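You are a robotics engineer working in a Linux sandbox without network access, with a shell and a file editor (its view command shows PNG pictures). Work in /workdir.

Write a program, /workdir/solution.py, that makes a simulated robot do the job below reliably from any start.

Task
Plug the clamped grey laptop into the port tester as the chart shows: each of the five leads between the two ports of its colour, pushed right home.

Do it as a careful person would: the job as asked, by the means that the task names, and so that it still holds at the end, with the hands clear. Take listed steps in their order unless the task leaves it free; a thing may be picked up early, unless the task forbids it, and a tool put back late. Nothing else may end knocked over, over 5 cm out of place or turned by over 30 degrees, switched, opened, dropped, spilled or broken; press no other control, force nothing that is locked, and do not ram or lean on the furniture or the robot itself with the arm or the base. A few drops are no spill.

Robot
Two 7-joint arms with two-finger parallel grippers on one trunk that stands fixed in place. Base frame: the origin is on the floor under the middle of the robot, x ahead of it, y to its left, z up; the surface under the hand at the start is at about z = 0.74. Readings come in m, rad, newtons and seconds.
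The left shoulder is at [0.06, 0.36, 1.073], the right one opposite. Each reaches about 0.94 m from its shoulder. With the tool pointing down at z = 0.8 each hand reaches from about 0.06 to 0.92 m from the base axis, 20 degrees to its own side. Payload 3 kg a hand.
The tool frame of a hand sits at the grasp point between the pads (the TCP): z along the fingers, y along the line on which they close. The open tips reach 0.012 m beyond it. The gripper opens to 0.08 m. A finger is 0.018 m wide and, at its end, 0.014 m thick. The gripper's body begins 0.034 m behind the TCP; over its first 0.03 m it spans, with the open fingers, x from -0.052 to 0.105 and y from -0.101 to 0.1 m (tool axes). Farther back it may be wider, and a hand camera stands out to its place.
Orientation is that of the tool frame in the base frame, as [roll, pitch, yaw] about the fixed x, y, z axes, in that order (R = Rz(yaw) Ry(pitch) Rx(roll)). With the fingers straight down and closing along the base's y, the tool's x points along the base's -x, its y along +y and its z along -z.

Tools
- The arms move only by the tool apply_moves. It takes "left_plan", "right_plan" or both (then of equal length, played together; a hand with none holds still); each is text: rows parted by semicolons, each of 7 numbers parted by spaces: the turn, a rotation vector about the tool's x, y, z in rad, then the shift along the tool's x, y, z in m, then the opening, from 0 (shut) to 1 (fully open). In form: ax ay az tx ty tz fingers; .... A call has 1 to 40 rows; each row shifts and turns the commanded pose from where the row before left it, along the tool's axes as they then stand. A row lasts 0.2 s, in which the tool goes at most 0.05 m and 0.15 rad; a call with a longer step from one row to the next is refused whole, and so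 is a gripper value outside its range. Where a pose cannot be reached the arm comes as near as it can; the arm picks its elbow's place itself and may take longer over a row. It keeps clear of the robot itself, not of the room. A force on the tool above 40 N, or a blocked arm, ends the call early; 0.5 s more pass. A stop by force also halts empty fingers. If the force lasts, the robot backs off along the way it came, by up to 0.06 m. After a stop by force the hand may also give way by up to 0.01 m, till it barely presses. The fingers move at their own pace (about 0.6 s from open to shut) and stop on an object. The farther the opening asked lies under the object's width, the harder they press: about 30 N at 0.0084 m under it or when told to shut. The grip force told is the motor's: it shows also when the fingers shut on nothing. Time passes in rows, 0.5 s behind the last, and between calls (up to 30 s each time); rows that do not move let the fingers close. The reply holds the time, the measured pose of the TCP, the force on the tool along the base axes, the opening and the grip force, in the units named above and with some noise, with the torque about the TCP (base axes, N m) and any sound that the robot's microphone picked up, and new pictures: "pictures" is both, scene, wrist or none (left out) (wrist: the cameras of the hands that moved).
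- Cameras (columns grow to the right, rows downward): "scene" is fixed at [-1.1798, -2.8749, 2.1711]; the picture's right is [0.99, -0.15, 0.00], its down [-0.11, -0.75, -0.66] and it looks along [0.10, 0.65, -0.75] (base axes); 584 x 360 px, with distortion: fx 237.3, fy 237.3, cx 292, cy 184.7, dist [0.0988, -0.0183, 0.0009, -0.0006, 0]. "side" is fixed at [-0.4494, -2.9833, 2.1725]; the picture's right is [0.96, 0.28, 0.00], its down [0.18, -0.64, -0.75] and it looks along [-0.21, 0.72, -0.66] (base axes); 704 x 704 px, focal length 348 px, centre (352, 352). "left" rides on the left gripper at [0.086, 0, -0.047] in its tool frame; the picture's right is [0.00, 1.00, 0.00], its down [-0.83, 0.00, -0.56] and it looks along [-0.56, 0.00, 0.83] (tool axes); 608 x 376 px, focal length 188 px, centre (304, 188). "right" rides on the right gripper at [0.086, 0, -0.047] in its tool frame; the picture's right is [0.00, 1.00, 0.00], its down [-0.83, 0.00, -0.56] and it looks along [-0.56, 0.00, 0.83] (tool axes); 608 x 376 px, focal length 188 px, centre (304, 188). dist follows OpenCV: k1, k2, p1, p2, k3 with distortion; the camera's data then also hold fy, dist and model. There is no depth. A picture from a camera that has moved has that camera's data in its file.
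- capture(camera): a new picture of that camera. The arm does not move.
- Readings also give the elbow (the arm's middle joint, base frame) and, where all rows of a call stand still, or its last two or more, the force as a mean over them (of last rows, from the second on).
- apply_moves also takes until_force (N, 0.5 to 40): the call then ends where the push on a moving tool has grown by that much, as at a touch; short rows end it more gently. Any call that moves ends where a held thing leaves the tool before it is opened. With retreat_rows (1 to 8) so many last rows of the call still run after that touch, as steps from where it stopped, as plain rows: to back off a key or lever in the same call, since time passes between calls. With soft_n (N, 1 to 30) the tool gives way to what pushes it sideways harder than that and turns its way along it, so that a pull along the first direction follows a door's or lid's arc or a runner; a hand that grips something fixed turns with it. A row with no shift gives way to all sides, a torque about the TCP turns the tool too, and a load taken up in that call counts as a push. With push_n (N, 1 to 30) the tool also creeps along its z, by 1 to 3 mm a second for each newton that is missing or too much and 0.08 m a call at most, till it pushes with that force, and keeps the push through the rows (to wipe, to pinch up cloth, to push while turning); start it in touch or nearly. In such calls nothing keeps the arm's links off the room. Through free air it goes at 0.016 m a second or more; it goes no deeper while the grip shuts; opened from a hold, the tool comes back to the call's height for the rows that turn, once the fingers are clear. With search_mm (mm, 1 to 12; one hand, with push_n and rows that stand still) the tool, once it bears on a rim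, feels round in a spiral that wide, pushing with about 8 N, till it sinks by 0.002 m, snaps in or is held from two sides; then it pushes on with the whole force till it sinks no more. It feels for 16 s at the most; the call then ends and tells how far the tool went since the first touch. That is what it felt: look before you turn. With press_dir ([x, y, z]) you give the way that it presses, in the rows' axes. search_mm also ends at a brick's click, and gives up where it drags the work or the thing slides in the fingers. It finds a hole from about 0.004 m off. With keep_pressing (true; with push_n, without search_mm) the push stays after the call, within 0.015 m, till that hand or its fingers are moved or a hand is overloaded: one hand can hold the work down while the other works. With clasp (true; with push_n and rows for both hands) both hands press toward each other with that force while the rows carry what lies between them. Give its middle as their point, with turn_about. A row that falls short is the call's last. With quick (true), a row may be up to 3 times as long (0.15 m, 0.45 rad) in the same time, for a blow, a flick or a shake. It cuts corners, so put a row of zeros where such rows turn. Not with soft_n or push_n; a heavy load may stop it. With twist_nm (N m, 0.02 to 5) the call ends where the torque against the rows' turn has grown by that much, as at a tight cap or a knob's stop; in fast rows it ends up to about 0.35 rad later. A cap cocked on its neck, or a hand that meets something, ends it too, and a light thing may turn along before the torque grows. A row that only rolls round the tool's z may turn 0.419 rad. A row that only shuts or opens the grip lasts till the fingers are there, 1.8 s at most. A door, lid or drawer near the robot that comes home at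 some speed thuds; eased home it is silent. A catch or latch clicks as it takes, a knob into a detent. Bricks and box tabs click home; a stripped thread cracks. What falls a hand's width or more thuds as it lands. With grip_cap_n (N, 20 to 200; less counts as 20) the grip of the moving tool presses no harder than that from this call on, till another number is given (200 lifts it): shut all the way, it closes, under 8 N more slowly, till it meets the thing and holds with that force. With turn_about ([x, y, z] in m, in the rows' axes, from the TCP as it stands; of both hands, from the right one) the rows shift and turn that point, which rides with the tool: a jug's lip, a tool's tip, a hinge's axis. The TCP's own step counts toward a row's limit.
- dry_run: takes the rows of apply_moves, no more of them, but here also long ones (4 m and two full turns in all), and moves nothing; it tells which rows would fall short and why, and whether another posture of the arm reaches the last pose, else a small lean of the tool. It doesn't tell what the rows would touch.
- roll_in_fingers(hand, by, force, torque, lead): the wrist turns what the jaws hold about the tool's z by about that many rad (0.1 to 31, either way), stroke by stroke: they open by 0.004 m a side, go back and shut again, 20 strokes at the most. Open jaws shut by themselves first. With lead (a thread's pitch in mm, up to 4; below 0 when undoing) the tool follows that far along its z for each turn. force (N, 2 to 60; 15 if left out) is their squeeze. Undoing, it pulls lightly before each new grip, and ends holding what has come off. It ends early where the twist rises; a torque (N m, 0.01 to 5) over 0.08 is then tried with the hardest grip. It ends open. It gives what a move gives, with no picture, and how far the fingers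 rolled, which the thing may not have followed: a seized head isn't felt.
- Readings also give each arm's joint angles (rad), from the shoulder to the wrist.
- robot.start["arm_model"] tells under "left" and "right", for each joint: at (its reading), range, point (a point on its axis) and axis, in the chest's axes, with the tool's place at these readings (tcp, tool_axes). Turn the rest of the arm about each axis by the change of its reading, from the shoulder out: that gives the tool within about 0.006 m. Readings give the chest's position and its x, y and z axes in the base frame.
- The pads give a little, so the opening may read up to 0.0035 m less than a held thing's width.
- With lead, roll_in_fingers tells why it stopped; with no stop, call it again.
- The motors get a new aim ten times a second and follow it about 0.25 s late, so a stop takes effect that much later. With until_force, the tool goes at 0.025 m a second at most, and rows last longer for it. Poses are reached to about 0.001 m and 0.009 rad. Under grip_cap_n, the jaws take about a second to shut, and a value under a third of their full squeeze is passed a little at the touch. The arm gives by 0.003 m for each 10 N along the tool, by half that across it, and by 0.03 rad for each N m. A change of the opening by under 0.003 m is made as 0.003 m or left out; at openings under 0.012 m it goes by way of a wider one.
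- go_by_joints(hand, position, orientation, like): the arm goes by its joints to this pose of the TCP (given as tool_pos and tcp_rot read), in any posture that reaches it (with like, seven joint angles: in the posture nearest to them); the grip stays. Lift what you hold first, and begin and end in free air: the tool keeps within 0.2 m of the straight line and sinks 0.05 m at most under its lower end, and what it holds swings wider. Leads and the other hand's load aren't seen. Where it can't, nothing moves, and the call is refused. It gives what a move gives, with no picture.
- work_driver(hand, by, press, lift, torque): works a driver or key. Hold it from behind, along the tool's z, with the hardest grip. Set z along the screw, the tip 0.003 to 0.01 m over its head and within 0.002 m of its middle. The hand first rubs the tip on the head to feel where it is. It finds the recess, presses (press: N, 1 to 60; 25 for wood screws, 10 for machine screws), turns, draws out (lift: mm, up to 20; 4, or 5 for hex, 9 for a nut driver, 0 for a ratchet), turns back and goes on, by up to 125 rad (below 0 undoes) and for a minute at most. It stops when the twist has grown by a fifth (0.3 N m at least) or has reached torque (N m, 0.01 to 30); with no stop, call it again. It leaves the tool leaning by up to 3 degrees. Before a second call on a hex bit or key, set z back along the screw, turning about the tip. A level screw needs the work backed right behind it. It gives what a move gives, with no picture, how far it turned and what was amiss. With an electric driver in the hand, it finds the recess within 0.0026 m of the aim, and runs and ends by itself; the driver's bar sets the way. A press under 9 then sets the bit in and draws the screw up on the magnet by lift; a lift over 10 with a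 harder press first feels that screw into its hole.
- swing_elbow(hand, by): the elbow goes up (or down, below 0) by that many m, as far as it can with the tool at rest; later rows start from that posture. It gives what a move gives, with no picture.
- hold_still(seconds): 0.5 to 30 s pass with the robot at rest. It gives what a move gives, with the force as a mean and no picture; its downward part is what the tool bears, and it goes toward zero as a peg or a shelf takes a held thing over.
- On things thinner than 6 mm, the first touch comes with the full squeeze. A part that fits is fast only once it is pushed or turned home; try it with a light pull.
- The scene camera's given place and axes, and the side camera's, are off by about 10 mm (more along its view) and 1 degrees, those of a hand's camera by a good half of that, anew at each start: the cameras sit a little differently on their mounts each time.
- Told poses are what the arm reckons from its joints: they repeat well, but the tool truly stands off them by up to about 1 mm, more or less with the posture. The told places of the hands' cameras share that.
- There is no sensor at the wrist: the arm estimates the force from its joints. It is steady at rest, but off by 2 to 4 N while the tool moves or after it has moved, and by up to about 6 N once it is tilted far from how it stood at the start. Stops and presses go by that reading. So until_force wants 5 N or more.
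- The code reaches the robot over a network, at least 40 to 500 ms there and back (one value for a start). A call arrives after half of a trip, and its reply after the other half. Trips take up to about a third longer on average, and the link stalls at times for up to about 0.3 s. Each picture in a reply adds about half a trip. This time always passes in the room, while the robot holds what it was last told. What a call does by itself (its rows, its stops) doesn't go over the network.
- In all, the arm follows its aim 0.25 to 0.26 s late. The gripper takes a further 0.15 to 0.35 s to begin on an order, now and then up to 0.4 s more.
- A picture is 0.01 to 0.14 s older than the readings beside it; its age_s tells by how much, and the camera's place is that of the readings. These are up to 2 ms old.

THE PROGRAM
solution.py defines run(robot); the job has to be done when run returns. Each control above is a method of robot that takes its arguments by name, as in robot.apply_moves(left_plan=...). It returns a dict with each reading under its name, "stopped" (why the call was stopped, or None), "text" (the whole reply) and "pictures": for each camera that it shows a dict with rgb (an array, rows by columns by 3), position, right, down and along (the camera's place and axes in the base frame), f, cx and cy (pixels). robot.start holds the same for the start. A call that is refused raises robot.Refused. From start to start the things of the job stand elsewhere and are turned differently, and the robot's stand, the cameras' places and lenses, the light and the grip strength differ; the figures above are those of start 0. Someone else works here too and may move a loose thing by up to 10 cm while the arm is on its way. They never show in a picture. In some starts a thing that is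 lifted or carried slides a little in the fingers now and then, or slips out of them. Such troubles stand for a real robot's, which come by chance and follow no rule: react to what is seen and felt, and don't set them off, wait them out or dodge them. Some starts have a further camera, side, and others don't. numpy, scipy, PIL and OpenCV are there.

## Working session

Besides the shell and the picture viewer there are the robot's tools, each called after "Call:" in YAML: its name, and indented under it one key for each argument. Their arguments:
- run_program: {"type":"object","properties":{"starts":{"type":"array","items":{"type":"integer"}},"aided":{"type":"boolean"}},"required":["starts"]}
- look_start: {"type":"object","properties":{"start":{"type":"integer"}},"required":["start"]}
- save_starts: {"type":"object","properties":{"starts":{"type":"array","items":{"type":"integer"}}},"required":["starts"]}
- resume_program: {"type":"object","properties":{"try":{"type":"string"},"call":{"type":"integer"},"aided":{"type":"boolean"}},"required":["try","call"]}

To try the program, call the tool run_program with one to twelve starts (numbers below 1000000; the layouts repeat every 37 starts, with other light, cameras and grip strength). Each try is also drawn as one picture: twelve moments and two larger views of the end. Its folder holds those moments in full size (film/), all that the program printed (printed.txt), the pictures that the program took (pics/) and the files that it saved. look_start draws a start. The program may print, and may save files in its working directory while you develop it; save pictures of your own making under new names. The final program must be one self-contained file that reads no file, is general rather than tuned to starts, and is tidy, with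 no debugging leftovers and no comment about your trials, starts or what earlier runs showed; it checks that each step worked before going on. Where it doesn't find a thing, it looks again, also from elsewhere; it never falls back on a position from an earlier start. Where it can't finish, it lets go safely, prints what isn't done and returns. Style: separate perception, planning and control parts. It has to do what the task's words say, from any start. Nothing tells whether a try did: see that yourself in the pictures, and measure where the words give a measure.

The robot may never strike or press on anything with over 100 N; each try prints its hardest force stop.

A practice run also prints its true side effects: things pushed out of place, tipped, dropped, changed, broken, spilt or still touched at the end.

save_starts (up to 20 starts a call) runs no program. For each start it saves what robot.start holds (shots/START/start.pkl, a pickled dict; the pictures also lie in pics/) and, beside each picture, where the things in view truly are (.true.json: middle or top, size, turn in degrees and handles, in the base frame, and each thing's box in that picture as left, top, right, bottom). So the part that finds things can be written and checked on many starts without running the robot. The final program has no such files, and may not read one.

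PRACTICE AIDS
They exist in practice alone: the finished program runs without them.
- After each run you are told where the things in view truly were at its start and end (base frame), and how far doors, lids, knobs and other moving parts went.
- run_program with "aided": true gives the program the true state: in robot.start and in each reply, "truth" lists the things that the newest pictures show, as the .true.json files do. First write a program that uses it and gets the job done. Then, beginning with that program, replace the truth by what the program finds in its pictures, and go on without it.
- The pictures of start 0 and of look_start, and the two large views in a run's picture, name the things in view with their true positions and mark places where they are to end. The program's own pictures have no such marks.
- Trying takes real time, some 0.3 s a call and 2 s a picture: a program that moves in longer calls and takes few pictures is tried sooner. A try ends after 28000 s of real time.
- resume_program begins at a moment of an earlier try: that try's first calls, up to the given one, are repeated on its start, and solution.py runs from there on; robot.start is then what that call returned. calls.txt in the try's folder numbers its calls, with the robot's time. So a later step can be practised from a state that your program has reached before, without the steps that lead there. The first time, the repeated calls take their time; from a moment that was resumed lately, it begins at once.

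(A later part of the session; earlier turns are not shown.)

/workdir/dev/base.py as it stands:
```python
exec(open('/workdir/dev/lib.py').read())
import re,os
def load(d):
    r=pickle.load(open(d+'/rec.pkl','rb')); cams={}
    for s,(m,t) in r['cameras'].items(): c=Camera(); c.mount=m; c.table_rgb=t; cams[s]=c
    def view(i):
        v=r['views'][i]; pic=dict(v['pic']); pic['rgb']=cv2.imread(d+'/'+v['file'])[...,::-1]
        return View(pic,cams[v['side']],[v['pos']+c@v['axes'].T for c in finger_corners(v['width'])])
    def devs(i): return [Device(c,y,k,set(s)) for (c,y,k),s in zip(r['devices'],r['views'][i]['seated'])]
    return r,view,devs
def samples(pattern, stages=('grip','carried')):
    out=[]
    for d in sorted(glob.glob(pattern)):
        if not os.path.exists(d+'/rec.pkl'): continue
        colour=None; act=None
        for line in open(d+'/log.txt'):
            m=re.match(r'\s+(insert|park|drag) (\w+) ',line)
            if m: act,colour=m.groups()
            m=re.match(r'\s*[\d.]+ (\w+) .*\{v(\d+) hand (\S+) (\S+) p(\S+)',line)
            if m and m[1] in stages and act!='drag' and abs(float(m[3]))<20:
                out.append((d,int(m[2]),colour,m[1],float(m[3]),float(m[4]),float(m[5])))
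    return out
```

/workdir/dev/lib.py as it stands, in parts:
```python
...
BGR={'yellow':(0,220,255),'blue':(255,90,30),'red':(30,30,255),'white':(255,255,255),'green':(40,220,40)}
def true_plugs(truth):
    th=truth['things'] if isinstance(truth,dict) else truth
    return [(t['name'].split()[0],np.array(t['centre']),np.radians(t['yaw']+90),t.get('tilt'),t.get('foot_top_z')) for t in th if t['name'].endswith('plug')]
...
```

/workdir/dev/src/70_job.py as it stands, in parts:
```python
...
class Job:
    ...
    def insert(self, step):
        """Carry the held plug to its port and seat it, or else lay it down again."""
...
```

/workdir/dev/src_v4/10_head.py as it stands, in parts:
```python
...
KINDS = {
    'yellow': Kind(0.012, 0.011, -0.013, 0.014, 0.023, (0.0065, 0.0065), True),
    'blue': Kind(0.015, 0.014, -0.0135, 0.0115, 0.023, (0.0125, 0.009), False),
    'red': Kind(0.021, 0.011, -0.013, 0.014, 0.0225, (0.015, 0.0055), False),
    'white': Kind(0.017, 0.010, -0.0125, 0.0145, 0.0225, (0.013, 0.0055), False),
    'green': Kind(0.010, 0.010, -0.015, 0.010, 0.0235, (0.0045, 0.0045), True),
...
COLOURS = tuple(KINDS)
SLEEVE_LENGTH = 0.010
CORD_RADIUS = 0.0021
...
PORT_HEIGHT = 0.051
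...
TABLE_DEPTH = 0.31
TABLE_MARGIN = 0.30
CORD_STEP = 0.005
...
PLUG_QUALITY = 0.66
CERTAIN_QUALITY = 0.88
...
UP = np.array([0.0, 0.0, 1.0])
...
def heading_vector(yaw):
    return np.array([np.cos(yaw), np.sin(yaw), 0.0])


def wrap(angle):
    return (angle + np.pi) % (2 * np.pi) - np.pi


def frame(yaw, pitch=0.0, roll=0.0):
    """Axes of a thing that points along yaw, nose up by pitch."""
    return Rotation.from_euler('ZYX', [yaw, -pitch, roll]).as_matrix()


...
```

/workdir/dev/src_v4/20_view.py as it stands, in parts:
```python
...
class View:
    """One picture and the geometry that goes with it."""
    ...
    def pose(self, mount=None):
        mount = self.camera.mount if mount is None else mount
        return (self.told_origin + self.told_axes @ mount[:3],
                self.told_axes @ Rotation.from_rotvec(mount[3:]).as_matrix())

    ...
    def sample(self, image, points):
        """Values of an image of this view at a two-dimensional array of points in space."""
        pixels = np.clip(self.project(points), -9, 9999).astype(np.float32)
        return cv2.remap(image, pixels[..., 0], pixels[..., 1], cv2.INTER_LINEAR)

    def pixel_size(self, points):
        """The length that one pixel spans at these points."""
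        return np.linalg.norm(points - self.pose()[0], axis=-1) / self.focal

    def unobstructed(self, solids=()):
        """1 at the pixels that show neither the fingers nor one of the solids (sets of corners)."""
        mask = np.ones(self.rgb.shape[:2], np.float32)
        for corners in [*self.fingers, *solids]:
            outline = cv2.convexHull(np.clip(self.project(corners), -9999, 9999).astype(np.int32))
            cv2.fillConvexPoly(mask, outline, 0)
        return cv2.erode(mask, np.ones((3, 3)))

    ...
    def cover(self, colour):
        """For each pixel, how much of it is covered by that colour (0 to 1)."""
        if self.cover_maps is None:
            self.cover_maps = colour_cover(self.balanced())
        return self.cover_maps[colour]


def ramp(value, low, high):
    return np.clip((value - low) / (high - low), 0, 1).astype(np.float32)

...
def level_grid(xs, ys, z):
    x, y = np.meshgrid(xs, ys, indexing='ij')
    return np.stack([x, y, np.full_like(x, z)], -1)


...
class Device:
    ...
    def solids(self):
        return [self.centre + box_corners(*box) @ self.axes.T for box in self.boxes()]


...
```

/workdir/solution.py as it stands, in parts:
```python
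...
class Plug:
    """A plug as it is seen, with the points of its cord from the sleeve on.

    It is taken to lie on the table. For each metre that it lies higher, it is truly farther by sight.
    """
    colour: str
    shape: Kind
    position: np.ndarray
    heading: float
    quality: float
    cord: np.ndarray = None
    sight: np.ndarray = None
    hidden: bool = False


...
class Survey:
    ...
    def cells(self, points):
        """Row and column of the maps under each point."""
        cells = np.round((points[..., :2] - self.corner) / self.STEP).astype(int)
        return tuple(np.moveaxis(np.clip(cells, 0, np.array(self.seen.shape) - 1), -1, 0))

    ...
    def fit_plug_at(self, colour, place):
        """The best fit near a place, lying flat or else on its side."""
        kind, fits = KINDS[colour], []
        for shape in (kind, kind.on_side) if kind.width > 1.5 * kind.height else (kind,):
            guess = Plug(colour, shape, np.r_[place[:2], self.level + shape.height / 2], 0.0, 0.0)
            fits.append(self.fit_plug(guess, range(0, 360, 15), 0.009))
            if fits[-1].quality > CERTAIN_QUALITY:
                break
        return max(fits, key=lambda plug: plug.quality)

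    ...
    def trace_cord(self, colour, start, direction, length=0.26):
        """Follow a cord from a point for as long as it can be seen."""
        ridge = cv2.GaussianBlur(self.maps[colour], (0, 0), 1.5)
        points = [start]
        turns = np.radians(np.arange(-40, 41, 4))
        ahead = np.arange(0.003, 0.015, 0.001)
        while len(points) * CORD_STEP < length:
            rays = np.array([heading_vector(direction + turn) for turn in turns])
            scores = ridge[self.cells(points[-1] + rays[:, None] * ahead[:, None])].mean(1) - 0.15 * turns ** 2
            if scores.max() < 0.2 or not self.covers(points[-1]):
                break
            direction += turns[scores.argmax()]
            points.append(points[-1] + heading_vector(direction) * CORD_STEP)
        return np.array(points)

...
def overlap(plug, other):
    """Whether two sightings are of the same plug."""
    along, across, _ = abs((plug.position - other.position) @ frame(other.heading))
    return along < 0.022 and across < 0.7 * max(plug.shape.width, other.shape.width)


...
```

```bash
cd /workdir; cat dev/lib.py; cat dev/t_pre.py; ls runs | tail -40; du -sh runs; python3 - <<'E'
import pickle,glob
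for d in sorted(glob.glob('runs/02[45]*'))[:20]:
    try: r=pickle.load(open(d+'/rec.pkl','rb'))
    except Exception as e: print(d,e); continue
    print(d,[''.join(c[0] for c in k[2]) for k in r['devices']],len(r['views']), (r['devices'][0][0]-r['devices'][1][0]).round(3))
tr=r['views'][20]['truth']; th=tr['things'] if isinstance(tr,dict) else tr
for t in th[:6]: print(t)
print([t['name'] for t in th])
E
```

```text
import glob,pickle,json,time,sys
for _f in sorted(glob.glob('/workdir/dev/src/*.py')): exec(compile(open(_f).read(),_f,'exec'))
BGR={'yellow':(0,220,255),'blue':(255,90,30),'red':(30,30,255),'white':(255,255,255),'green':(40,220,40)}
def true_plugs(truth):
    th=truth['things'] if isinstance(truth,dict) else truth
    return [(t['name'].split()[0],np.array(t['centre']),np.radians(t['yaw']+90),t.get('tilt'),t.get('foot_top_z')) for t in th if t['name'].endswith('plug')]
def draw_survey(sv,plugs):
    im=np.zeros(sv.seen.shape+(3,),np.float32)+40*sv.seen[...,None]
    for c in COLOURS: im=np.maximum(im,sv.maps[c][...,None]*np.float32(BGR[c])*0.8)
    im=np.ascontiguousarray(im.astype(np.uint8))
    px=lambda p:tuple(int(v) for v in sv.cells(np.asarray(p))[::-1])
    for p in plugs:
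        cv2.arrowedLine(im,px(p.position),px(p.position+0.035*heading_vector(p.heading)),(255,0,255),1)
        if p.cord is not None:
            for q in p.cord[::2]: cv2.circle(im,px(q),0,(0,0,0),-1)
    return im[::-1,::-1].copy()
exec(open('/workdir/dev/base.py').read())
S=samples('runs/02[2-5]_*',('grip',)); R={}; rows=[]
for d,i,c,st,al,up,p in S:
    if d not in R: R[d]=pickle.load(open(d+'/rec.pkl','rb'))['views']
    V=R[d]
    if V[i-1]['caller']!='aim': continue
    now=min([q for q in true_plugs(V[i]['truth']) if q[0]==c],key=lambda q:np.linalg.norm(q[1]-V[i]['pos']))
    P=[q for q in true_plugs(V[i-1]['truth']) if q[0]==c]
    if not P: continue
    pre=min(P,key=lambda q:np.linalg.norm(q[1]-now[1]))
    rows.append((d[5:],i,c,pre[3]-90,p,round((pre[1][2]-0.74-KINDS[c].height/2)*1000),round((now[1][2]-pre[1][2])*1000),al,up))
print(len(rows))
for r in rows:
    if max(abs(r[3]),abs(r[4]))>=7: print(*r,sep=' ',end=' | ')
A=np.array([r[3:5] for r in rows]); print('\n',np.histogram(A[:,1]-A[:,0],[-90,-10,-6,-3.5,3.5,6,10,90])[0])
022_start1
022_start12
022_start13
022_start16
022_start18
022_start21
022_start24
022_start26
022_start32
022_start7
023_start10
023_start11
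023_start14
023_start15
023_start17
023_start19
023_start20
023_start3
023_start4
023_start5
023_start8
023_start9
024_start10
024_start12
024_start13
024_start14
024_start18
024_start19
024_start21
024_start26
024_start32
024_start4
024_start7
024_start9
025_start0
025_start1
025_start16
025_start2
025_start22
025_start6
7.2G	runs
runs/024_start10 ['gwrby', 'rgwyb'] 91 [-0.001  0.305 -0.002]
runs/024_start12 ['gwrby', 'rgwyb'] 476 [-0.001  0.305 -0.003]
runs/024_start13 ['gwrby', 'rgwyb'] 156 [-0.001  0.305  0.   ]
runs/024_start14 ['gwrby', 'rgwyb'] 132 [-0.     0.308 -0.001]
runs/024_start18 ['gwrby', 'rgwyb'] 137 [-0.     0.306 -0.002]
runs/024_start19 ['gwrby', 'rgwyb'] 79 [-0.001  0.307  0.   ]
runs/024_start21 ['gwrby', 'rgwyb'] 127 [ 0.002  0.307 -0.   ]
runs/024_start26 ['gwrby', 'rgwyb'] 229 [-0.001  0.306 -0.001]
runs/024_start32 ['gwrby', 'rgwyb'] 245 [-0.     0.307 -0.001]
runs/024_start4 ['gwrby', 'rgwyb'] 228 [ 0.001  0.307 -0.001]
runs/024_start7 ['gwrby', 'rgwyb'] 133 [-0.002  0.306 -0.002]
runs/024_start9 ['gwrby', 'rgwyb'] 164 [-0.     0.307 -0.001]
runs/025_start0 ['gwrby', 'rgwyb'] 403 [0.001 0.306 0.001]
runs/025_start1 ['gwrby', 'rgwyb'] 161 [ 0.001  0.305 -0.   ]
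runs/025_start16 ['gwrby', 'rgwyb'] 166 [ 0.     0.305 -0.001]
runs/025_start2 ['gwrby', 'rgwyb'] 573 [-0.     0.305 -0.001]
runs/025_start22 ['gwrby', 'rgwyb'] 103 [ 0.     0.303 -0.001]
runs/025_start6 ['gwrby', 'rgwyb'] 147 [-0.     0.306  0.001]
{'name': 'yellow power lead', 'centre': [0.607, 0.068, 0.757], 'corners': [[0.514, 0.039, 0.742], [0.743, 0.012, 0.792], [0.689, 0.112, 0.746], [0.563, 0.12, 0.749]], 'top_z': 0.793}
{'name': 'yellow power plug', 'centre': [0.705, 0.099, 0.746], 'size': [0.012, 0.011, 0.046], 'yaw': -129.0, 'tilt': 89, 'foot_top_z': [0.74, 0.752]}
{'name': 'yellow power plug', 'centre': [0.764, 0.012, 0.792], 'size': [0.012, 0.011, 0.046], 'yaw': -90.0, 'tilt': 89, 'foot_top_z': [0.786, 0.798]}
{'name': 'blue network lead', 'centre': [0.741, -0.183, 0.743], 'corners': [[0.696, -0.07, 0.747], [0.749, -0.289, 0.742], [0.78, -0.283, 0.742], [0.733, -0.062, 0.747]], 'top_z': 0.748}
{'name': 'blue network plug', 'centre': [0.729, -0.041, 0.747], 'size': [0.015, 0.014, 0.047], 'yaw': 13.0, 'tilt': 90, 'foot_top_z': [0.74, 0.754]}
{'name': 'blue network plug', 'centre': [0.692, -0.049, 0.747], 'size': [0.015, 0.014, 0.047], 'yaw': 13.0, 'tilt': 90, 'foot_top_z': [0.74, 0.754]}
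['yellow power lead', 'yellow power plug', 'yellow power plug', 'blue network lead', 'blue network plug', 'blue network plug', 'red screen lead', 'red screen plug', 'red screen plug', 'white data lead', 'white data plug', 'white data plug', 'green sound lead', 'green sound plug', 'green sound plug', 'port test chart']
```

```bash
cd /workdir; cp -r dev/src dev/src_v4b; cat > dev/src/30_table.py <<'E'
@dataclass(eq=False)
class Plug:
    """A plug as it is seen, with the points of its cord from the sleeve on."""
    colour: str
    shape: Kind
    position: np.ndarray
    heading: float = 0.0
    pitch: float = 0.0
    quality: float = 0.0
    cord: np.ndarray = None
    hidden: bool = False

    @property
    def axes(self):
        return frame(self.heading, self.pitch)

    def point(self, along):
        return self.position + self.axes[:, 0] * along

    def resting_height(self):
        """How high its middle is when it touches the table."""
        kind = self.shape
        underside = np.array([(kind.rear, kind.height / 2), (kind.front, kind.height / 2), (kind.tip, kind.hole[1] / 2)])
        return np.max(underside @ (-np.sin(self.pitch), np.cos(self.pitch)))

    def overlaps(self, other):
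        """Whether two sightings are of the same plug."""
        along, across, _ = abs((self.position - other.position) @ other.axes)
        return along < 0.022 and across < 0.7 * max(self.shape.width, other.shape.width)


def plug_silhouette(colour, kind, slant, along, across, blur):
    """How a plug covers the plane through its axis, for rays that rise from that plane along slant."""
    half, sleeve_end = kind.width / 2, kind.rear - SLEEVE_LENGTH
    nose = ([(kind.front, kind.hole[0] / 2), (kind.tip, kind.hole[0] / 2)], kind.hole[1] / 2,
            0.4 if colour == 'white' else 0.0)
    parts = [([(sleeve_end - 0.02, CORD_RADIUS), (sleeve_end, CORD_RADIUS)], 0.001, 1.0),
             ([(sleeve_end, 0.0025), (kind.rear, 0.0035)], 0.0015, 1.0),
             ([(kind.rear, 0.6 * half), (kind.rear + 0.005, half), (kind.front, half)], 0.42 * kind.height, 1.0)]
    parts.insert(len(parts) if slant[0] > 0 else 0, nose)
    zoom = 3
    step = (along[1] - along[0]) / zoom
    canvas = np.zeros((len(along) * zoom, len(across) * zoom), np.float32)
    for outline, half_height, value in parts:
        corners = np.array([(x + level * slant[0], side * y + level * slant[1]) for x, y in outline
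                            for side in (-1, 1) for level in (-half_height, half_height)])
        cells = (corners - (along[0], across[0])) / step + (zoom - 1) / 2
        cv2.fillConvexPoly(canvas, cv2.convexHull(np.int32(np.round(cells[:, ::-1]))), value)
    canvas = cv2.resize(canvas, (len(across), len(along)), interpolation=cv2.INTER_AREA)
    return cv2.GaussianBlur(canvas, (0, 0), blur / (step * zoom))


def best_of(plugs):
    return max(plugs, key=lambda plug: plug.quality)


class PlugFitter:
    """Fits the shapes of plugs to a set of views."""

    STEP = 0.001
    POWER = 3

    def __init__(self, views, solids, level):
        self.views, self.level = views, level
        self.clear = [view.unobstructed(solids) for view in views]
        self.evidence = {colour: [clear * np.maximum(view.cover(colour), 0.3 * view.cover_by_others(colour))
                                  for view, clear in zip(views, self.clear)] for colour in COLOURS}

    def weights(self, position):
        """How much each view counts for a plug at this place."""
        around = position + level_grid(*[np.linspace(-0.018, 0.018, 7)] * 2, 0.0)
        weights = np.array([view.sample(clear, around).mean() ** 8 / view.pixel_size(position) ** self.POWER
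                            for view, clear in zip(self.views, self.clear)])
        weights = np.where(weights > 0.1 * weights.max(), weights, 0)
        return weights / (weights.sum() + 1e-9)

    def match(self, guess, weights, leeway):
        """The plug as it is turned, kept above the table and shifted by up to leeway to where it fits best."""
        kind, axes, step, reach = guess.shape, guess.axes, self.STEP, round(leeway / self.STEP)
        position = guess.position + UP * max(0.0, self.level + guess.resting_height() - guess.position[2])
        along = np.arange(kind.rear - SLEEVE_LENGTH - 0.008, kind.tip + 0.008, step)
        half = round((kind.width / 2 + 0.009) / step)
        patch = position + level_grid(along[0] + np.arange(-reach, len(along) + reach) * step,
                                      np.arange(-half - reach, half + reach + 1) * step, 0.0) @ axes.T
        fit = np.zeros((2 * reach + 1,) * 2)
        for view, image, weight in zip(self.views, self.evidence[guess.colour], weights):
            ray = (view.pose()[0] - position) @ axes
            if weight and ray[2] > 0.2 * np.linalg.norm(ray):
                template = plug_silhouette(guess.colour, kind, ray[:2] / ray[2], along,
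                                           np.arange(-half, half + 1) * step, 0.8 * view.pixel_size(position))
                errors = cv2.matchTemplate(view.sample(image, patch), template, cv2.TM_SQDIFF)
                fit += weight * (1 - errors / np.sum(template ** 2))
        row, column = np.unravel_index(fit.argmax(), fit.shape)
        return replace(guess, position=position + axes @ (row - reach, column - reach, 0) * step,
                       heading=wrap(guess.heading), quality=float(fit.max()))

    def refine(self, plug, leeway=0.004):
        """The best fit in height, pitch and heading near a guess."""
        weights = self.weights(plug.position)
        sight = weights @ [view.pose()[0] - plug.position for view in self.views] + UP * 1e-9
        for scale in (1.0, 0.5, 0.25):
            rises = np.maximum(scale * np.arange(-0.008, 0.013, 0.004), self.level - plug.position[2])
            plug = best_of(self.match(replace(plug, position=plug.position + rise * sight / sight[2]), weights, leeway)
                           for rise in rises)
            plug = best_of(self.match(replace(plug, pitch=plug.pitch + change), weights, 0.003)
                           for change in scale * np.arange(-0.3, 0.31, 0.15))
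            plug = best_of(self.match(replace(plug, heading=plug.heading + change), weights, 0.003)
                           for change in scale * np.arange(-0.2, 0.21, 0.1))
        return plug

    def shapes(self, colour):
        kind = KINDS[colour]
        return (kind, kind.on_side) if kind.width > 1.5 * kind.height else (kind,)

    def fit_near(self, colour, place):
        """The best fit near a place, lying flat or else on its side."""
        weights, fits = self.weights(place), []
        weights = np.where(weights >= np.sort(weights)[-2:][0], weights, 0)
        for shape in self.shapes(colour):
            rough = best_of(self.match(Plug(colour, shape, place, heading), weights, 0.009)
                            for heading in np.radians(range(0, 360, 15)))
            fits.append(self.refine(rough))
            if fits[-1].quality > CERTAIN_QUALITY:
                break
        return best_of(fits)


class Survey:
    """Maps of the leads as seen from straight above, and of their heights, made from a set of views."""

    STEP = 0.002
    HEIGHTS = np.arange(0.0025, 0.086, 0.003)

    def __init__(self, views, devices):
        self.views = views
        self.face = np.mean([device.centre[0] for device in devices])
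        self.level = np.mean([device.centre[2] for device in devices]) - PORT_HEIGHT
        self.fitter = PlugFitter(views, [solid for device in devices for solid in device.solids()], self.level)
        sides = [device.centre[1] for device in devices]
        self.corner = np.array([self.face - TABLE_DEPTH, min(sides) - TABLE_MARGIN])
        self.grid = level_grid(np.arange(self.corner[0], self.face + 0.06, self.STEP),
                               np.arange(self.corner[1], max(sides) + TABLE_MARGIN, self.STEP), self.level)
        self.seen = sum(view.sample(clear, self.grid) for view, clear in zip(views, self.fitter.clear)) > 0
        self.maps, self.heights = self.sweep()
        seams = np.median(cv2.dilate(self.maps['white'], np.ones((1, 5))), axis=0) > 0.15
        self.maps['white'][:, seams] = 0

    def sweep(self):
        """For each colour and place, how well the views agree on that colour at some height, and that height."""
        images = [np.dstack([*map(view.cover, COLOURS), view.unobstructed(), clear])
                  for view, clear in zip(self.views, self.fitter.clear)]
        best = np.zeros((*self.seen.shape, len(COLOURS)), np.float32)
        heights, before_faces = np.zeros_like(best), self.grid[..., 0] < self.face
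        for height in self.HEIGHTS:
            points, total, inverse, shown, clear = self.grid + UP * height, 0, 1e-9, 0, 0
            for view, image in zip(self.views, images):
                values = view.sample(image, points)
                cover, free = values[..., :-2], values[..., -1] > 0.9
                shows = np.where(before_faces, values[..., -2] > 0.9, free)
                others = np.clip(cover.sum(-1, keepdims=True) - cover, 0, 1)
                weight = np.float32(shows * (0.001 / view.pixel_size(points)) ** 2)[..., None] * (1 - 0.8 * others)
                total, inverse = total + weight, inverse + weight / (np.maximum(cover, 0.15 * others) + 0.05)
                shown, clear = shown + shows, clear + free
            trusted = clear >= 1 if height == self.HEIGHTS[0] else (clear >= 2) & (shown >= 3)
            agreement = (total / inverse - 0.05) * trusted[..., None] * np.float32(1 - 2 * height)
            heights = np.where(agreement > best, height, heights)
            best = np.maximum(best, agreement)
        best = np.clip(best * 1.2, 0, 1)
        return (dict(zip(COLOURS, np.ascontiguousarray(np.moveaxis(layers, -1, 0), np.float32)))
                for layers in (best, heights))

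    def cells(self, points):
        """Row and column of the maps under each point."""
        cells = np.round((points[..., :2] - self.corner) / self.STEP).astype(int)
        return tuple(np.moveaxis(np.clip(cells, 0, np.array(self.seen.shape) - 1), -1, 0))

    def covers(self, point):
        return bool(np.all((self.corner < point[:2]) & (point[:2] < self.grid[-1, -1, :2])))

    def blurred(self, image, radius):
        return cv2.GaussianBlur(image, (0, 0), radius / self.STEP)

    def height_near(self, colour, radius):
        """A smooth map of the heights at which a colour is seen."""
        weight = self.maps[colour] ** 4
        return self.blurred(weight * self.heights[colour], radius) / (self.blurred(weight, radius) + 1e-9)

    def find_plugs(self, colour, count, phantoms):
        """Up to so many loose plugs of a colour, each with its cord."""
        thickness, heights = self.blurred(self.maps[colour], 0.004), self.height_near(colour, 0.004)
        plugs = []
        for _ in range(count + 6):
            _, peak, _, (column, row) = cv2.minMaxLoc(thickness)
            if peak < 0.3 or sum(plug.quality > CERTAIN_QUALITY for plug in plugs) == count:
                break
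            cv2.circle(thickness, (column, row), round(0.016 / self.STEP), 0, -1)
            found = self.fitter.fit_near(colour, self.grid[row, column] + UP * heights[row, column])
            found.quality -= 0.1 * sum(found.overlaps(phantom) for phantom in phantoms if phantom.colour == colour)
            if found.quality > max([PLUG_QUALITY] + [plug.quality for plug in plugs if found.overlaps(plug)]):
                plugs = [plug for plug in plugs if not found.overlaps(plug)] + [found]
        plugs = sorted(plugs, key=lambda plug: -plug.quality)[:count]
        for plug in plugs:
            plug.cord = self.trace_cord(colour, plug.point(plug.shape.rear - SLEEVE_LENGTH), plug.heading + np.pi)
        return plugs

    def trace_cord(self, colour, start, direction, length=0.26):
        """Follow a cord from a point for as long as it can be seen."""
        ridge = self.blurred(self.maps[colour], 0.0015)
        points = [start]
        turns = np.radians(np.arange(-40, 41, 4))
        ahead = np.arange(0.003, 0.015, 0.001)
        while len(points) * CORD_STEP < length:
            rays = np.array([heading_vector(direction + turn) for turn in turns])
            scores = ridge[self.cells(points[-1] + rays[:, None] * ahead[:, None])].mean(1) - 0.15 * turns ** 2
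            if scores.max() < 0.2 or not self.covers(points[-1]):
                break
            direction += turns[scores.argmax()]
            points.append(points[-1] + heading_vector(direction) * CORD_STEP)
        points = np.array(points)
        points[:, 2] = self.level + self.height_near(colour, 0.005)[self.cells(points)]
        return points
E
python3 - <<'E'
p='/workdir/dev/src/20_view.py'; s=open(p).read()
s=s.replace('''        return self.cover_maps[colour]
''','''        return self.cover_maps[colour]

    def cover_by_others(self, colour):
        return np.max([self.cover(other) for other in COLOURS if other != colour], axis=0)
''')
open(p,'w').write(s)
E
cat > dev/t_sv.py <<'E'
exec(open('/workdir/dev/base.py').read())
def groups(pattern, least=6):
    for d in sorted(glob.glob(pattern)):
        if not os.path.exists(d+'/rec.pkl'): continue
        V=pickle.load(open(d+'/rec.pkl','rb'))['views']; g=[]
        for i,v in enumerate(V+[dict(caller='',pos=np.zeros(3),side='')]):
            if v['caller']=='look_over_table' and not (len(g)>=2 and len(g)%2==0 and np.linalg.norm(v['pos']-V[g[0]]['pos'])<0.005): g.append(i)
            else:
                if len(g)>=least: yield d,g
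                g=[i] if v['caller']=='look_over_table' else []
def truth_of(r,g):
    out=[]
    for i in g:
        for q in true_plugs(r['views'][i]['truth']):
            if not any(o[0]==q[0] and np.linalg.norm(o[1]-q[1])<0.004 for o in out): out.append(q)
    return out
def picture(sv,plugs,size=(720,296)):
    im=np.zeros(sv.seen.shape+(3,),np.float32)+30*sv.seen[...,None]
    for c in COLOURS: im=np.maximum(im,sv.maps[c][...,None]*np.float32(BGR[c]))
    B=np.stack([sv.maps[c] for c in COLOURS],-1); H=np.stack([sv.heights[c] for c in COLOURS],-1)
    top=np.take_along_axis(H,B.argmax(-1)[...,None],-1)[...,0]
    hm=cv2.applyColorMap(np.uint8(np.clip(top/0.06,0,1)*255),cv2.COLORMAP_JET)*(B.max(-1)>0.25)[...,None]
    up=lambda x: np.ascontiguousarray(cv2.resize(np.uint8(x),None,fx=2,fy=2))
    im,hm=up(im),up(hm); px=lambda p:tuple(int(v) for v in ((np.asarray(p)[:2]-sv.corner)/sv.STEP*2+.5)[::-1])
    for p in plugs:
        cv2.arrowedLine(im,px(p.position),px(p.position+0.035*heading_vector(p.heading)),(255,0,255),1)
        for q in p.cord[::2]: cv2.circle(im,px(q),1,(0,0,0),-1)
    return np.hstack([cv2.resize(x[::-1,::-1],size,interpolation=cv2.INTER_AREA) for x in (im,hm)])
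if __name__=='__main__':
    G=list(groups('runs/02[2-5]_*')); print(len(G))
    rng=np.random.default_rng(int(sys.argv[1])); out=[]
    for k in rng.choice(len(G),4,replace=False):
        d,g=G[k]; g=g[:6]; r,view,devs=load(d); D=devs(g[0]); t=time.time()
        sv=Survey([view(i) for i in g],D); t1=time.time()
        P=[p for c in COLOURS for p in sv.find_plugs(c,sum(c not in x.seated for x in D),[])]
        print(d,g[0],'%.1f %.1f'%(t1-t,time.time()-t1),'wanted',10-sum(len(x.seated) for x in D),'found',len(P)); T=truth_of(r,g)
        for p in P:
            q=min([q for q in T if q[0]==p.colour],key=lambda q:np.linalg.norm(q[1]-p.position))
            print('  %s q%.2f err'%(p.colour,p.quality),((p.position-q[1])*1000).round(1),'pitch %d true %d'%(np.degrees(p.pitch),q[3]-90),'z',round((q[1][2]-.74)*1000))
        out.append(picture(sv,P))
    cv2.imwrite('view/a.png',np.vstack(out))
E
python3 dev/t_sv.py 0
```

```text
385
runs/023_start10 224 1.7 1.2 wanted 3 found 3
  red q0.91 err [ 0.3 -0.9  1.1] pitch -8 true -5 z 7
  white q0.82 err [  94.5 -444.3    8.3] pitch -25 true 1 z 52
  green q0.91 err [-1.1 -0.8  0.8] pitch 4 true 0 z 5
runs/024_start12 206 1.6 1.9 wanted 3 found 2
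  white q0.80 err [ 113.2 -183.4   67.1] pitch 27 true 0 z 6
  green q0.72 err [ 0.6 -2.   0.4] pitch 0 true 0 z 5
runs/025_start0 384 1.6 0.7 wanted 1 found 1
  yellow q0.83 err [-1.5  1.   0.2] pitch 6 true 9 z 7
runs/024_start26 76 1.6 4.3 wanted 5 found 3
  red q0.87 err [ 0.9 -0.1  1.9] pitch 0 true 0 z 5
  white q0.92 err [1.  0.8 3.6] pitch -4 true 0 z 5
  white q0.88 err [0.6 0.6 2.4] pitch -2 true 0 z 5
```

View /workdir/view/a.png

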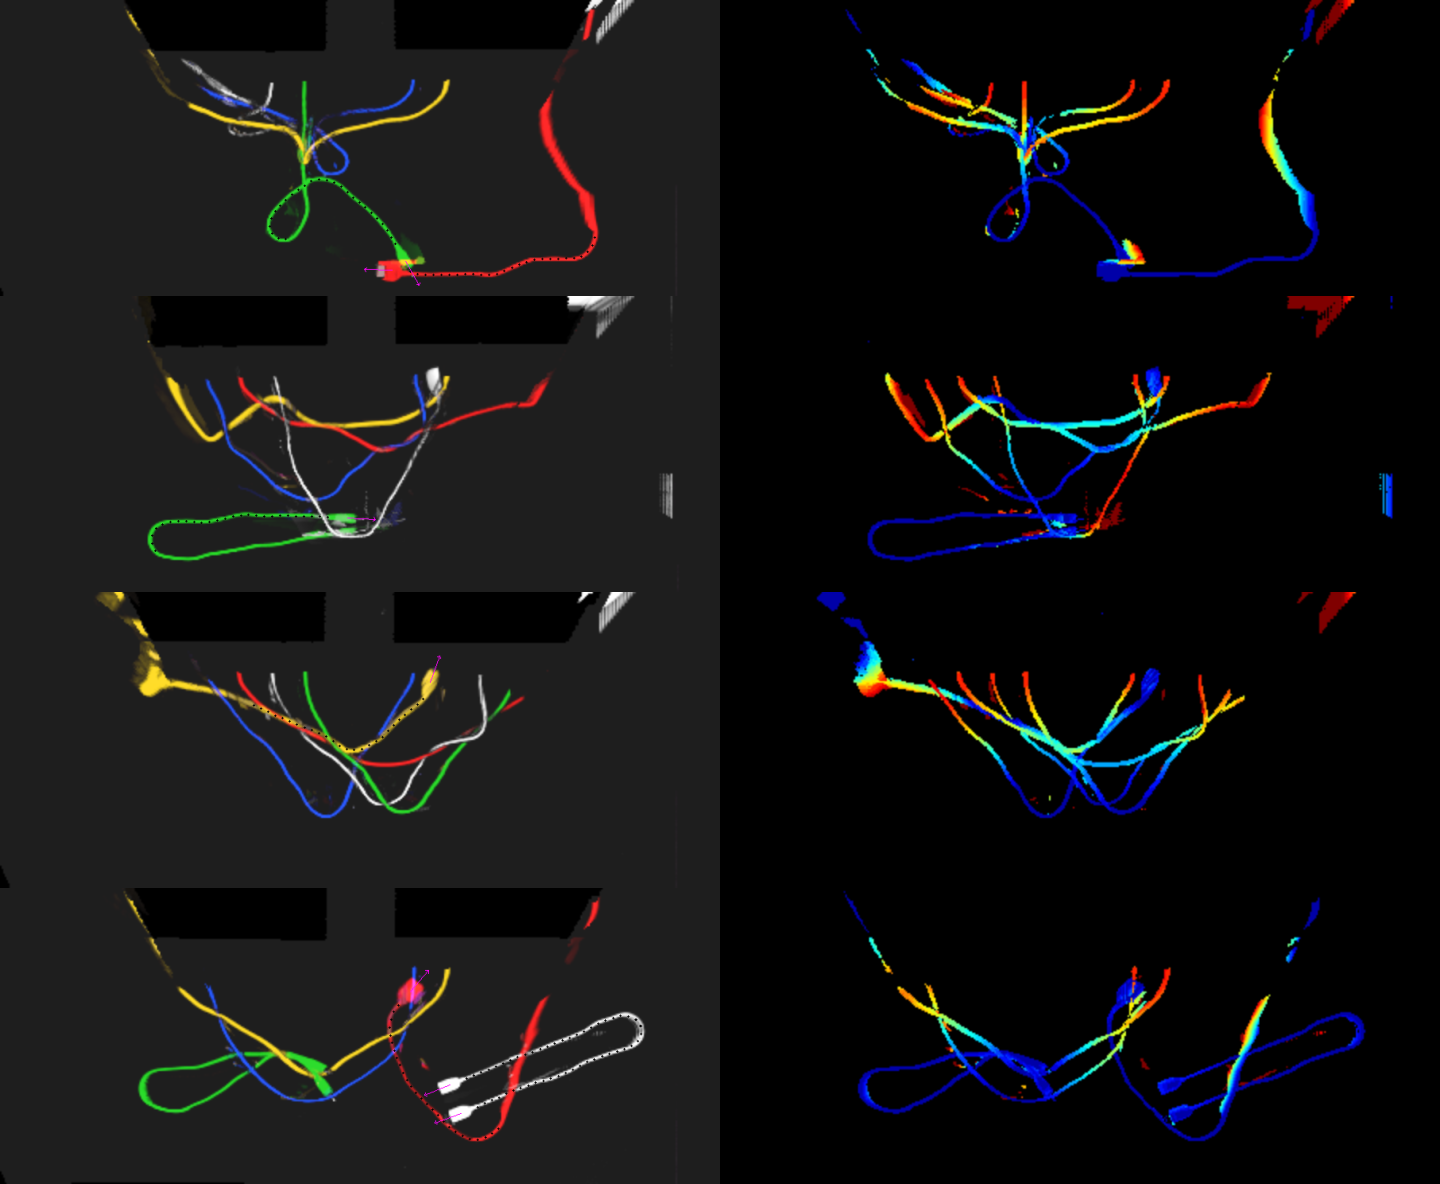

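```bash
cd /workdir; cat > dev/t_fit.py <<'E'
exec(open('/workdir/dev/t_sv.py').read().split("if __name__")[0])
for a in sys.argv[2:]: exec(a)
rows=[]; G=list(groups('runs/02[2-5]_*')); cache={}
for d,g in G[::int(sys.argv[1])]:
    r,view,devs=load(d); V=r['views']; j=g[-1]+1
    if j>=len(V) or V[j]['caller']!='aim': continue
    D=devs(g[0]); level=np.mean([x.centre[2] for x in D])-PORT_HEIGHT; sol=[s for x in D for s in x.solids()]
    T=true_plugs(V[j]['truth'])
    if not T: continue
    q=min(T,key=lambda q:np.linalg.norm(q[1]-V[j]['pos']+(0,0,0.06)))
    if np.linalg.norm((q[1]-V[j]['pos'])[:2])>0.03 or q[1][2]>0.775: continue
    if not any(o[0]==q[0] and np.linalg.norm(o[1]-q[1])<0.003 for o in truth_of(r,g)): continue
    vs=[view(i) for i in g]
    F=PlugFitter(vs,sol,level); p=F.fit_near(q[0],np.r_[q[1][:2],level+0.005])
    F2=PlugFitter(vs+[view(j)],sol,level); p2=F2.refine(p)
    rows.append((d[5:],j,q[0],q[3]-90,(q[1][2]-.74)*1000,p.quality,np.degrees(p.pitch),*(p.position-q[1])*1000,p2.quality,np.degrees(p2.pitch),*(p2.position-q[1])*1000,(level-.74)*1000))
pickle.dump(rows,open('/tmp/fit.pkl','wb'))
A=np.array([r[3:] for r in rows]); C=np.array([r[2] for r in rows]); print(len(A))
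for name,o in (('survey',2),('close',7)):
    for c in COLOURS:
        m=(C==c)&(A[:,o]>0.66)
        if m.any(): print(name,c,m.sum(),'q %.2f'%A[m,o].mean(),'pitch err %.1f+-%.1f'%((A[m,o+1]-A[m,0]).mean(),(A[m,o+1]-A[m,0]).std()),'pos',A[m,o+2:o+5].mean(0).round(1),A[m,o+2:o+5].std(0).round(1))
print('level',A[:,-1].mean(),A[:,-1].std())
for r in rows:
    if abs(r[3])>=7 or abs(r[11]-r[3])>7: print(*r[:3],*np.round(r[3:],1))
E
time python3 dev/t_fit.py 1
python3 - <<'E'
import pickle,glob,numpy as np
for d in sorted(glob.glob('/workdir/runs/02[345]*'))[::3]:
    r=pickle.load(open(d+'/rec.pkl','rb')); mid=(r['devices'][0][0]+r['devices'][1][0])/2
    for v in r['views']:
        tr=v['truth']; th=tr['things'] if isinstance(tr,dict) else tr
        c=[t for t in th if 'chart' in t['name']]
        if c: print(d[-12:],(np.array(c[0]['centre'])-mid).round(3),c[0].get('size'),c[0].get('yaw'),c[0].get('tilt')); break
E
```

```text
115
survey yellow 15 q 0.91 pitch err 0.4+-1.1 pos [-0.6  0.5  0.7] [0.9 1.2 0.5]
survey blue 14 q 0.89 pitch err -0.6+-4.3 pos [-0.4  0.   0.6] [0.9 0.9 0.6]
survey red 30 q 0.88 pitch err 1.0+-3.5 pos [0.4 0.3 0.8] [1.  1.  0.8]
survey white 33 q 0.82 pitch err 1.5+-4.8 pos [-0.7 -1.1  1.2] [1.1 1.3 0.9]
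survey green 19 q 0.91 pitch err 1.4+-6.5 pos [-0.4 -0.3  1. ] [0.9 1.5 1. ]
close yellow 14 q 0.92 pitch err 1.1+-2.3 pos [-0.5  0.5  1. ] [0.9 1.3 0.6]
close blue 14 q 0.90 pitch err -0.1+-2.6 pos [-0.1  0.1  0.6] [1.2 1.  0.7]
close red 29 q 0.89 pitch err 0.3+-4.5 pos [0.4 0.3 1.1] [1. 1. 1.]
close white 34 q 0.82 pitch err -1.5+-6.1 pos [-0.4 -0.8  1.3] [1.  1.1 1.4]
close green 19 q 0.92 pitch err 1.1+-5.4 pos [-0.1  0.1  1. ] [0.8 1.3 0.8]
level 0.28789409657573356 0.5345286412658276
022_start26 99 blue 8.0 9.0 0.9 -6.4 1.7 -0.4 0.9 0.9 10.7 1.0 0.9 1.5 1.2
022_start26 177 yellow -8.0 8.0 0.7 -8.6 -0.1 0.7 0.7 0.7 -4.3 0.6 1.1 0.3 1.2
022_start32 68 blue 8.0 9.0 0.9 12.9 -1.2 -0.7 1.4 0.9 12.9 -2.7 -0.3 1.4 0.6
022_start32 266 green -11.0 7.0 0.8 -8.6 -0.7 -1.1 0.8 0.9 -8.6 -0.9 -1.4 0.0 0.6
023_start10 114 white -7.0 7.0 0.6 -2.1 -2.3 -0.2 1.7 0.6 -19.3 -1.1 -1.8 6.2 -0.4
023_start10 232 red -5.0 7.0 0.9 -15.0 0.6 -1.0 2.3 0.9 -15.0 1.3 0.0 1.8 -0.4
023_start10 303 white -11.0 8.0 0.9 -8.6 -1.7 -1.8 -1.2 0.9 -12.9 -0.7 -2.1 -0.5 -0.4
023_start10 337 white -14.0 8.0 0.8 -17.2 -2.2 -2.1 0.9 0.9 -6.4 -1.1 -2.2 -0.4 -0.4
023_start10 347 white -19.0 9.0 0.9 -19.3 -1.6 -2.6 0.7 0.8 -19.3 -2.0 -1.7 0.7 -0.4
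023_start10 356 white -19.0 9.0 0.8 -4.3 -2.2 -2.6 0.6 0.8 -21.5 -1.7 -1.9 1.4 -0.4
023_start10 365 white -19.0 9.0 0.7 -10.7 -2.6 -4.0 2.2 0.7 -10.7 -2.7 -3.2 1.7 -0.4
023_start10 375 white -18.0 9.0 0.9 -12.9 -1.1 -2.2 0.6 0.8 -17.2 -1.0 -1.5 0.2 -0.4
023_start10 385 white -18.0 9.0 0.9 -4.3 -1.7 -2.5 1.6 0.8 -17.2 -0.9 -1.4 -0.1 -0.4
023_start19 64 green 1.0 6.0 0.8 25.8 -1.6 -3.2 4.5 0.7 19.3 -0.8 -3.3 3.3 -0.5
023_start4 172 white -9.0 7.0 0.9 -17.2 -1.3 -0.0 3.0 0.9 -17.2 -0.5 0.6 3.0 0.7
024_start26 93 red -13.0 8.0 0.9 -10.7 2.5 1.2 1.4 1.0 -19.3 1.6 1.1 3.4 1.4
024_start32 133 green 0.0 5.0 0.9 2.1 -2.3 1.0 0.6 0.9 -10.7 -0.2 1.7 1.9 -0.0
024_start4 30 blue -9.0 9.0 1.0 -6.4 -0.2 0.5 0.3 1.0 -8.6 0.0 1.0 -0.0 0.2
024_start4 151 white 11.0 10.0 0.7 17.2 0.4 -3.0 2.0 0.7 17.2 0.4 -2.3 2.0 0.2
024_start4 166 white 15.0 11.0 0.7 17.2 0.0 -3.4 1.3 0.8 0.0 2.1 -3.2 -2.3 0.2
025_start0 218 white 0.0 5.0 0.9 8.6 -1.0 0.3 1.8 1.0 -10.7 -0.8 -0.8 2.6 -0.0
025_start0 228 white 0.0 5.0 1.0 0.0 -1.1 -0.9 1.0 0.9 -12.9 -0.3 -0.9 3.1 -0.0
025_start1 135 blue -9.0 9.0 0.8 -8.6 -0.8 -0.1 0.2 0.9 -12.9 -0.8 0.7 0.7 0.2
025_start16 98 white 0.0 5.0 0.7 -4.3 0.5 0.7 1.5 0.8 -19.3 -0.7 -0.4 5.5 0.5
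025_start2 91 red -13.0 8.0 0.9 -8.6 0.9 1.3 0.8 0.9 -12.9 0.1 1.0 1.0 0.3
025_start2 114 red -20.0 14.0 0.7 -12.9 1.6 1.0 -0.1 0.9 -21.5 2.4 1.6 3.0 0.3
025_start2 352 red -14.0 11.0 0.8 -10.7 0.8 1.4 -0.2 0.8 -12.9 -0.3 1.2 0.8 0.3
025_start2 361 red -14.0 11.0 0.8 -8.6 0.7 1.4 -0.2 0.7 -0.0 -0.8 0.8 2.7 0.3
025_start2 370 red -14.0 11.0 0.8 -12.9 0.8 1.4 -0.2 0.7 -2.1 -0.7 0.7 2.4 0.3
025_start2 453 red -15.0 12.0 0.7 -8.6 1.0 1.5 -1.2 0.5 -17.2 0.7 0.6 -2.3 0.3
025_start2 483 blue -9.0 9.0 0.8 -6.4 -0.3 0.7 1.3 0.8 -12.9 2.4 -0.0 0.6 0.3
/023_start10 [ 0.22  -0.197  0.082] [0.42, 0.193, 0.265] -90.0 0
/023_start15 [ 0.221 -0.197  0.082] [0.42, 0.193, 0.265] -90.0 0
/023_start20 [ 0.213 -0.209  0.081] [0.42, 0.193, 0.265] -91.0 0
s/023_start5 [ 0.22  -0.193  0.081] [0.42, 0.193, 0.265] -89.0 0
/024_start10 [ 0.22  -0.197  0.082] [0.42, 0.193, 0.265] -90.0 0
/024_start14 [ 0.22  -0.198  0.081] [0.42, 0.193, 0.265] -90.0 0
/024_start21 [ 0.221 -0.198  0.082] [0.42, 0.193, 0.265] -90.0 0
s/024_start4 [ 0.209 -0.205  0.082] [0.42, 0.193, 0.265] -91.0 0
s/025_start0 [ 0.221 -0.198  0.082] [0.42, 0.193, 0.265] -90.0 0
s/025_start2 [ 0.215 -0.202  0.082] [0.42, 0.193, 0.265] -93.0 0
real	1m53.961s
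user	1m46.840s
sys	0m0.502s
```

```bash
cd /workdir; cat > dev/t_fit2.py <<'E'
exec(open('/workdir/dev/t_sv.py').read().split("if __name__")[0])
import os
if not os.path.exists('/tmp/fitdata.pkl'):
    data=[]; G=list(groups('runs/02[2-5]_*'))
    for d,g in G:
        r,view,devs=load(d); V=r['views']; j=g[-1]+1
        if j>=len(V) or V[j]['caller']!='aim': continue
        D=devs(g[0]); level=np.mean([x.centre[2] for x in D])-PORT_HEIGHT; sol=[s for x in D for s in x.solids()]
        T=true_plugs(V[j]['truth'])
        if not T: continue
        q=min(T,key=lambda q:np.linalg.norm(q[1]-V[j]['pos']+(0,0,0.06)))
        if np.linalg.norm((q[1]-V[j]['pos'])[:2])>0.03 or q[1][2]>0.775: continue
        if not any(o[0]==q[0] and np.linalg.norm(o[1]-q[1])<0.003 for o in truth_of(r,g)): continue
        vs=[view(i) for i in g+[j]]
        F=PlugFitter(vs[:-1],sol,level); p=F.fit_near(q[0],np.r_[q[1][:2],level+0.005])
        if p.quality<0.66: continue
        F=PlugFitter(vs,sol,level); w=F.weights(p.position); items=[]
        for v,c in zip(vs,F.clear):
            items.append((v.pose(),v.focal,v.centre,np.uint8(v.cover(q[0])*255),np.uint8(c*(1-v.cover_by_others(q[0]))*255),np.uint8(c)))
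        import zlib
        data.append((d[5:],j,q,(p.colour,p.shape.width<p.shape.height,p.position,p.heading,p.pitch,p.quality),level,zlib.compress(pickle.dumps(items))))
    pickle.dump(data,open('/tmp/fitdata.pkl','wb'))
import zlib
data=pickle.load(open('/tmp/fitdata.pkl','rb'))
POW=2; SIG=0.0008; EXT=0.008; FRONT=0.006; WP=1.0; CLOSE=True; LOSS=0.3; CONTACT=0
for a in sys.argv[1:]: exec(a)
def polish(p,items,level):
    kind=p.shape; step=0.001
    along=np.arange(kind.rear-SLEEVE_LENGTH-EXT,kind.tip+FRONT,step); half=round((kind.width/2+0.007)/step); across=np.arange(-half,half+1)*step
    patch=level_grid(along,across,0.0); vs=[]
    for (pose,f,c,cov,known,clear) in items if CLOSE else items[:-1]:
        v=View.__new__(View); v.pose=lambda m=None,pose=pose:pose; v.focal=f; v.centre=c; v.rgb=cov[...,None]
        if v.sample(np.float32(clear),p.position+patch@p.axes.T).mean()>0.8: vs.append((v,np.float32(cov)/255,np.float32(known)/255))
    n=len(vs); w=np.array([(0.001/v.pixel_size(p.position))**POW for v,_,_ in vs])
    x=np.zeros(5+2*n)
    def trial(x): return replace(p,position=p.position+x[:3]*0.001,heading=p.heading+x[3]*0.04,pitch=p.pitch+x[4]*0.04)
    for it in range(8):
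        t=trial(x); T=[]; K=[]
        for v,cov,known in vs:
            ray=(v.pose()[0]-t.position)@t.axes
            T.append(plug_silhouette(p.colour,kind,ray[:2]/max(ray[2],0.03),along,across,0.8*v.pixel_size(t.position))); K.append(v.sample(known,t.position+patch@t.axes.T))
        def res(x):
            t=trial(x); ax=t.axes
            out=[(np.sqrt(w[i])*K[i]*(v.sample(cov,t.position+(patch+(x[5+2*i]*0.001,x[6+2*i]*0.001,0))@ax.T)-T[i])).ravel() for i,(v,cov,_) in enumerate(vs)]
            gap=(t.position[2]-level-t.resting_height()-0.0007)*1000
            return np.concatenate(out+[WP*x[5:]*0.001/SIG,[CONTACT*gap]])
        r0=res(x); J=np.stack([(res(x+0.4*e)-res(x-0.4*e))/0.8 for e in np.eye(len(x))],1)
        W=1/np.sqrt(1+(r0/LOSS)**2); W[-2*n-1:]=1
        dx=np.linalg.solve(J.T@(J*W[:,None])+1e-3*np.eye(len(x)),-J.T@(W*r0)); x=x+np.clip(dx*1.3,-2,2)
        if abs(dx).max()<0.05: break
    return trial(x)
rows=[]; t0=time.time()
for d,j,q,(c,side,pos,h,pi,qq),level,z in data:
    p=Plug(c,KINDS[c].on_side if side else KINDS[c],pos,h,pi,qq); p2=polish(p,pickle.loads(zlib.decompress(z)),level)
    rows.append((d,j,c,q[3]-90,(q[1][2]-.74)*1000,qq,np.degrees(p2.pitch),*(p2.position-q[1])*1000,np.degrees(pi)))
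A=np.array([r[3:] for r in rows]); C=np.array([r[2] for r in rows]); print(sys.argv[1:],len(A),(time.time()-t0)/len(A))
for c in COLOURS:
    m=C==c; print(c,m.sum(),'pitch err %.1f+-%.1f'%((A[m,3]-A[m,0]).mean(),(A[m,3]-A[m,0]).std()),'pos',A[m,4:7].mean(0).round(1),A[m,4:7].std(0).round(1))
for r in rows:
    if abs(r[6]-r[3])>5.5: print(*r[:3],*np.round(r[3:],1))
E
time python3 dev/t_fit2.py
```

```text
[] 111 0.2017109759219058
yellow 15 pitch err 0.3+-1.2 pos [-0.4  0.6  0.3] [0.9 1.2 0.7]
blue 14 pitch err -0.9+-1.8 pos [-0.2  0.1 -0.2] [0.8 1.  0.6]
red 30 pitch err -0.2+-2.3 pos [ 0.4  0.7 -0.2] [1.  1.  0.9]
white 33 pitch err -2.7+-4.4 pos [-0.5 -0.7 -0.1] [1.2 1.1 1. ]
green 19 pitch err 0.5+-2.6 pos [-0.4 -0.2 -0.7] [0.7 1.  1.1]
022_start12 452 white 0.0 5.0 0.8 -6.9 0.4 -0.6 -1.8 0.0
023_start10 232 red -5.0 7.0 0.9 -12.0 0.1 1.4 -0.6 -15.0
023_start10 303 white -11.0 8.0 0.9 -18.8 -0.2 -2.3 -2.4 -8.6
023_start10 347 white -19.0 9.0 0.9 -27.2 -2.2 -0.8 -0.3 -19.3
023_start10 356 white -19.0 9.0 0.8 -27.2 -2.4 -0.6 -0.9 -4.3
023_start10 375 white -18.0 9.0 0.9 -25.8 -2.1 0.2 -1.5 -12.9
023_start19 64 green 1.0 6.0 0.8 10.4 -1.2 -2.1 -1.7 25.8
023_start4 172 white -9.0 7.0 0.9 -22.7 0.4 -1.0 0.9 -17.2
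025_start0 218 white 0.0 5.0 0.9 -8.1 -1.1 1.6 -1.9 8.6
025_start0 228 white 0.0 5.0 1.0 -5.7 -0.6 -0.0 -1.1 0.0
025_start16 98 white 0.0 5.0 0.7 -12.1 2.0 0.0 -0.0 -4.3
real	2m8.538s
user	2m25.178s
sys	0m0.710s
```

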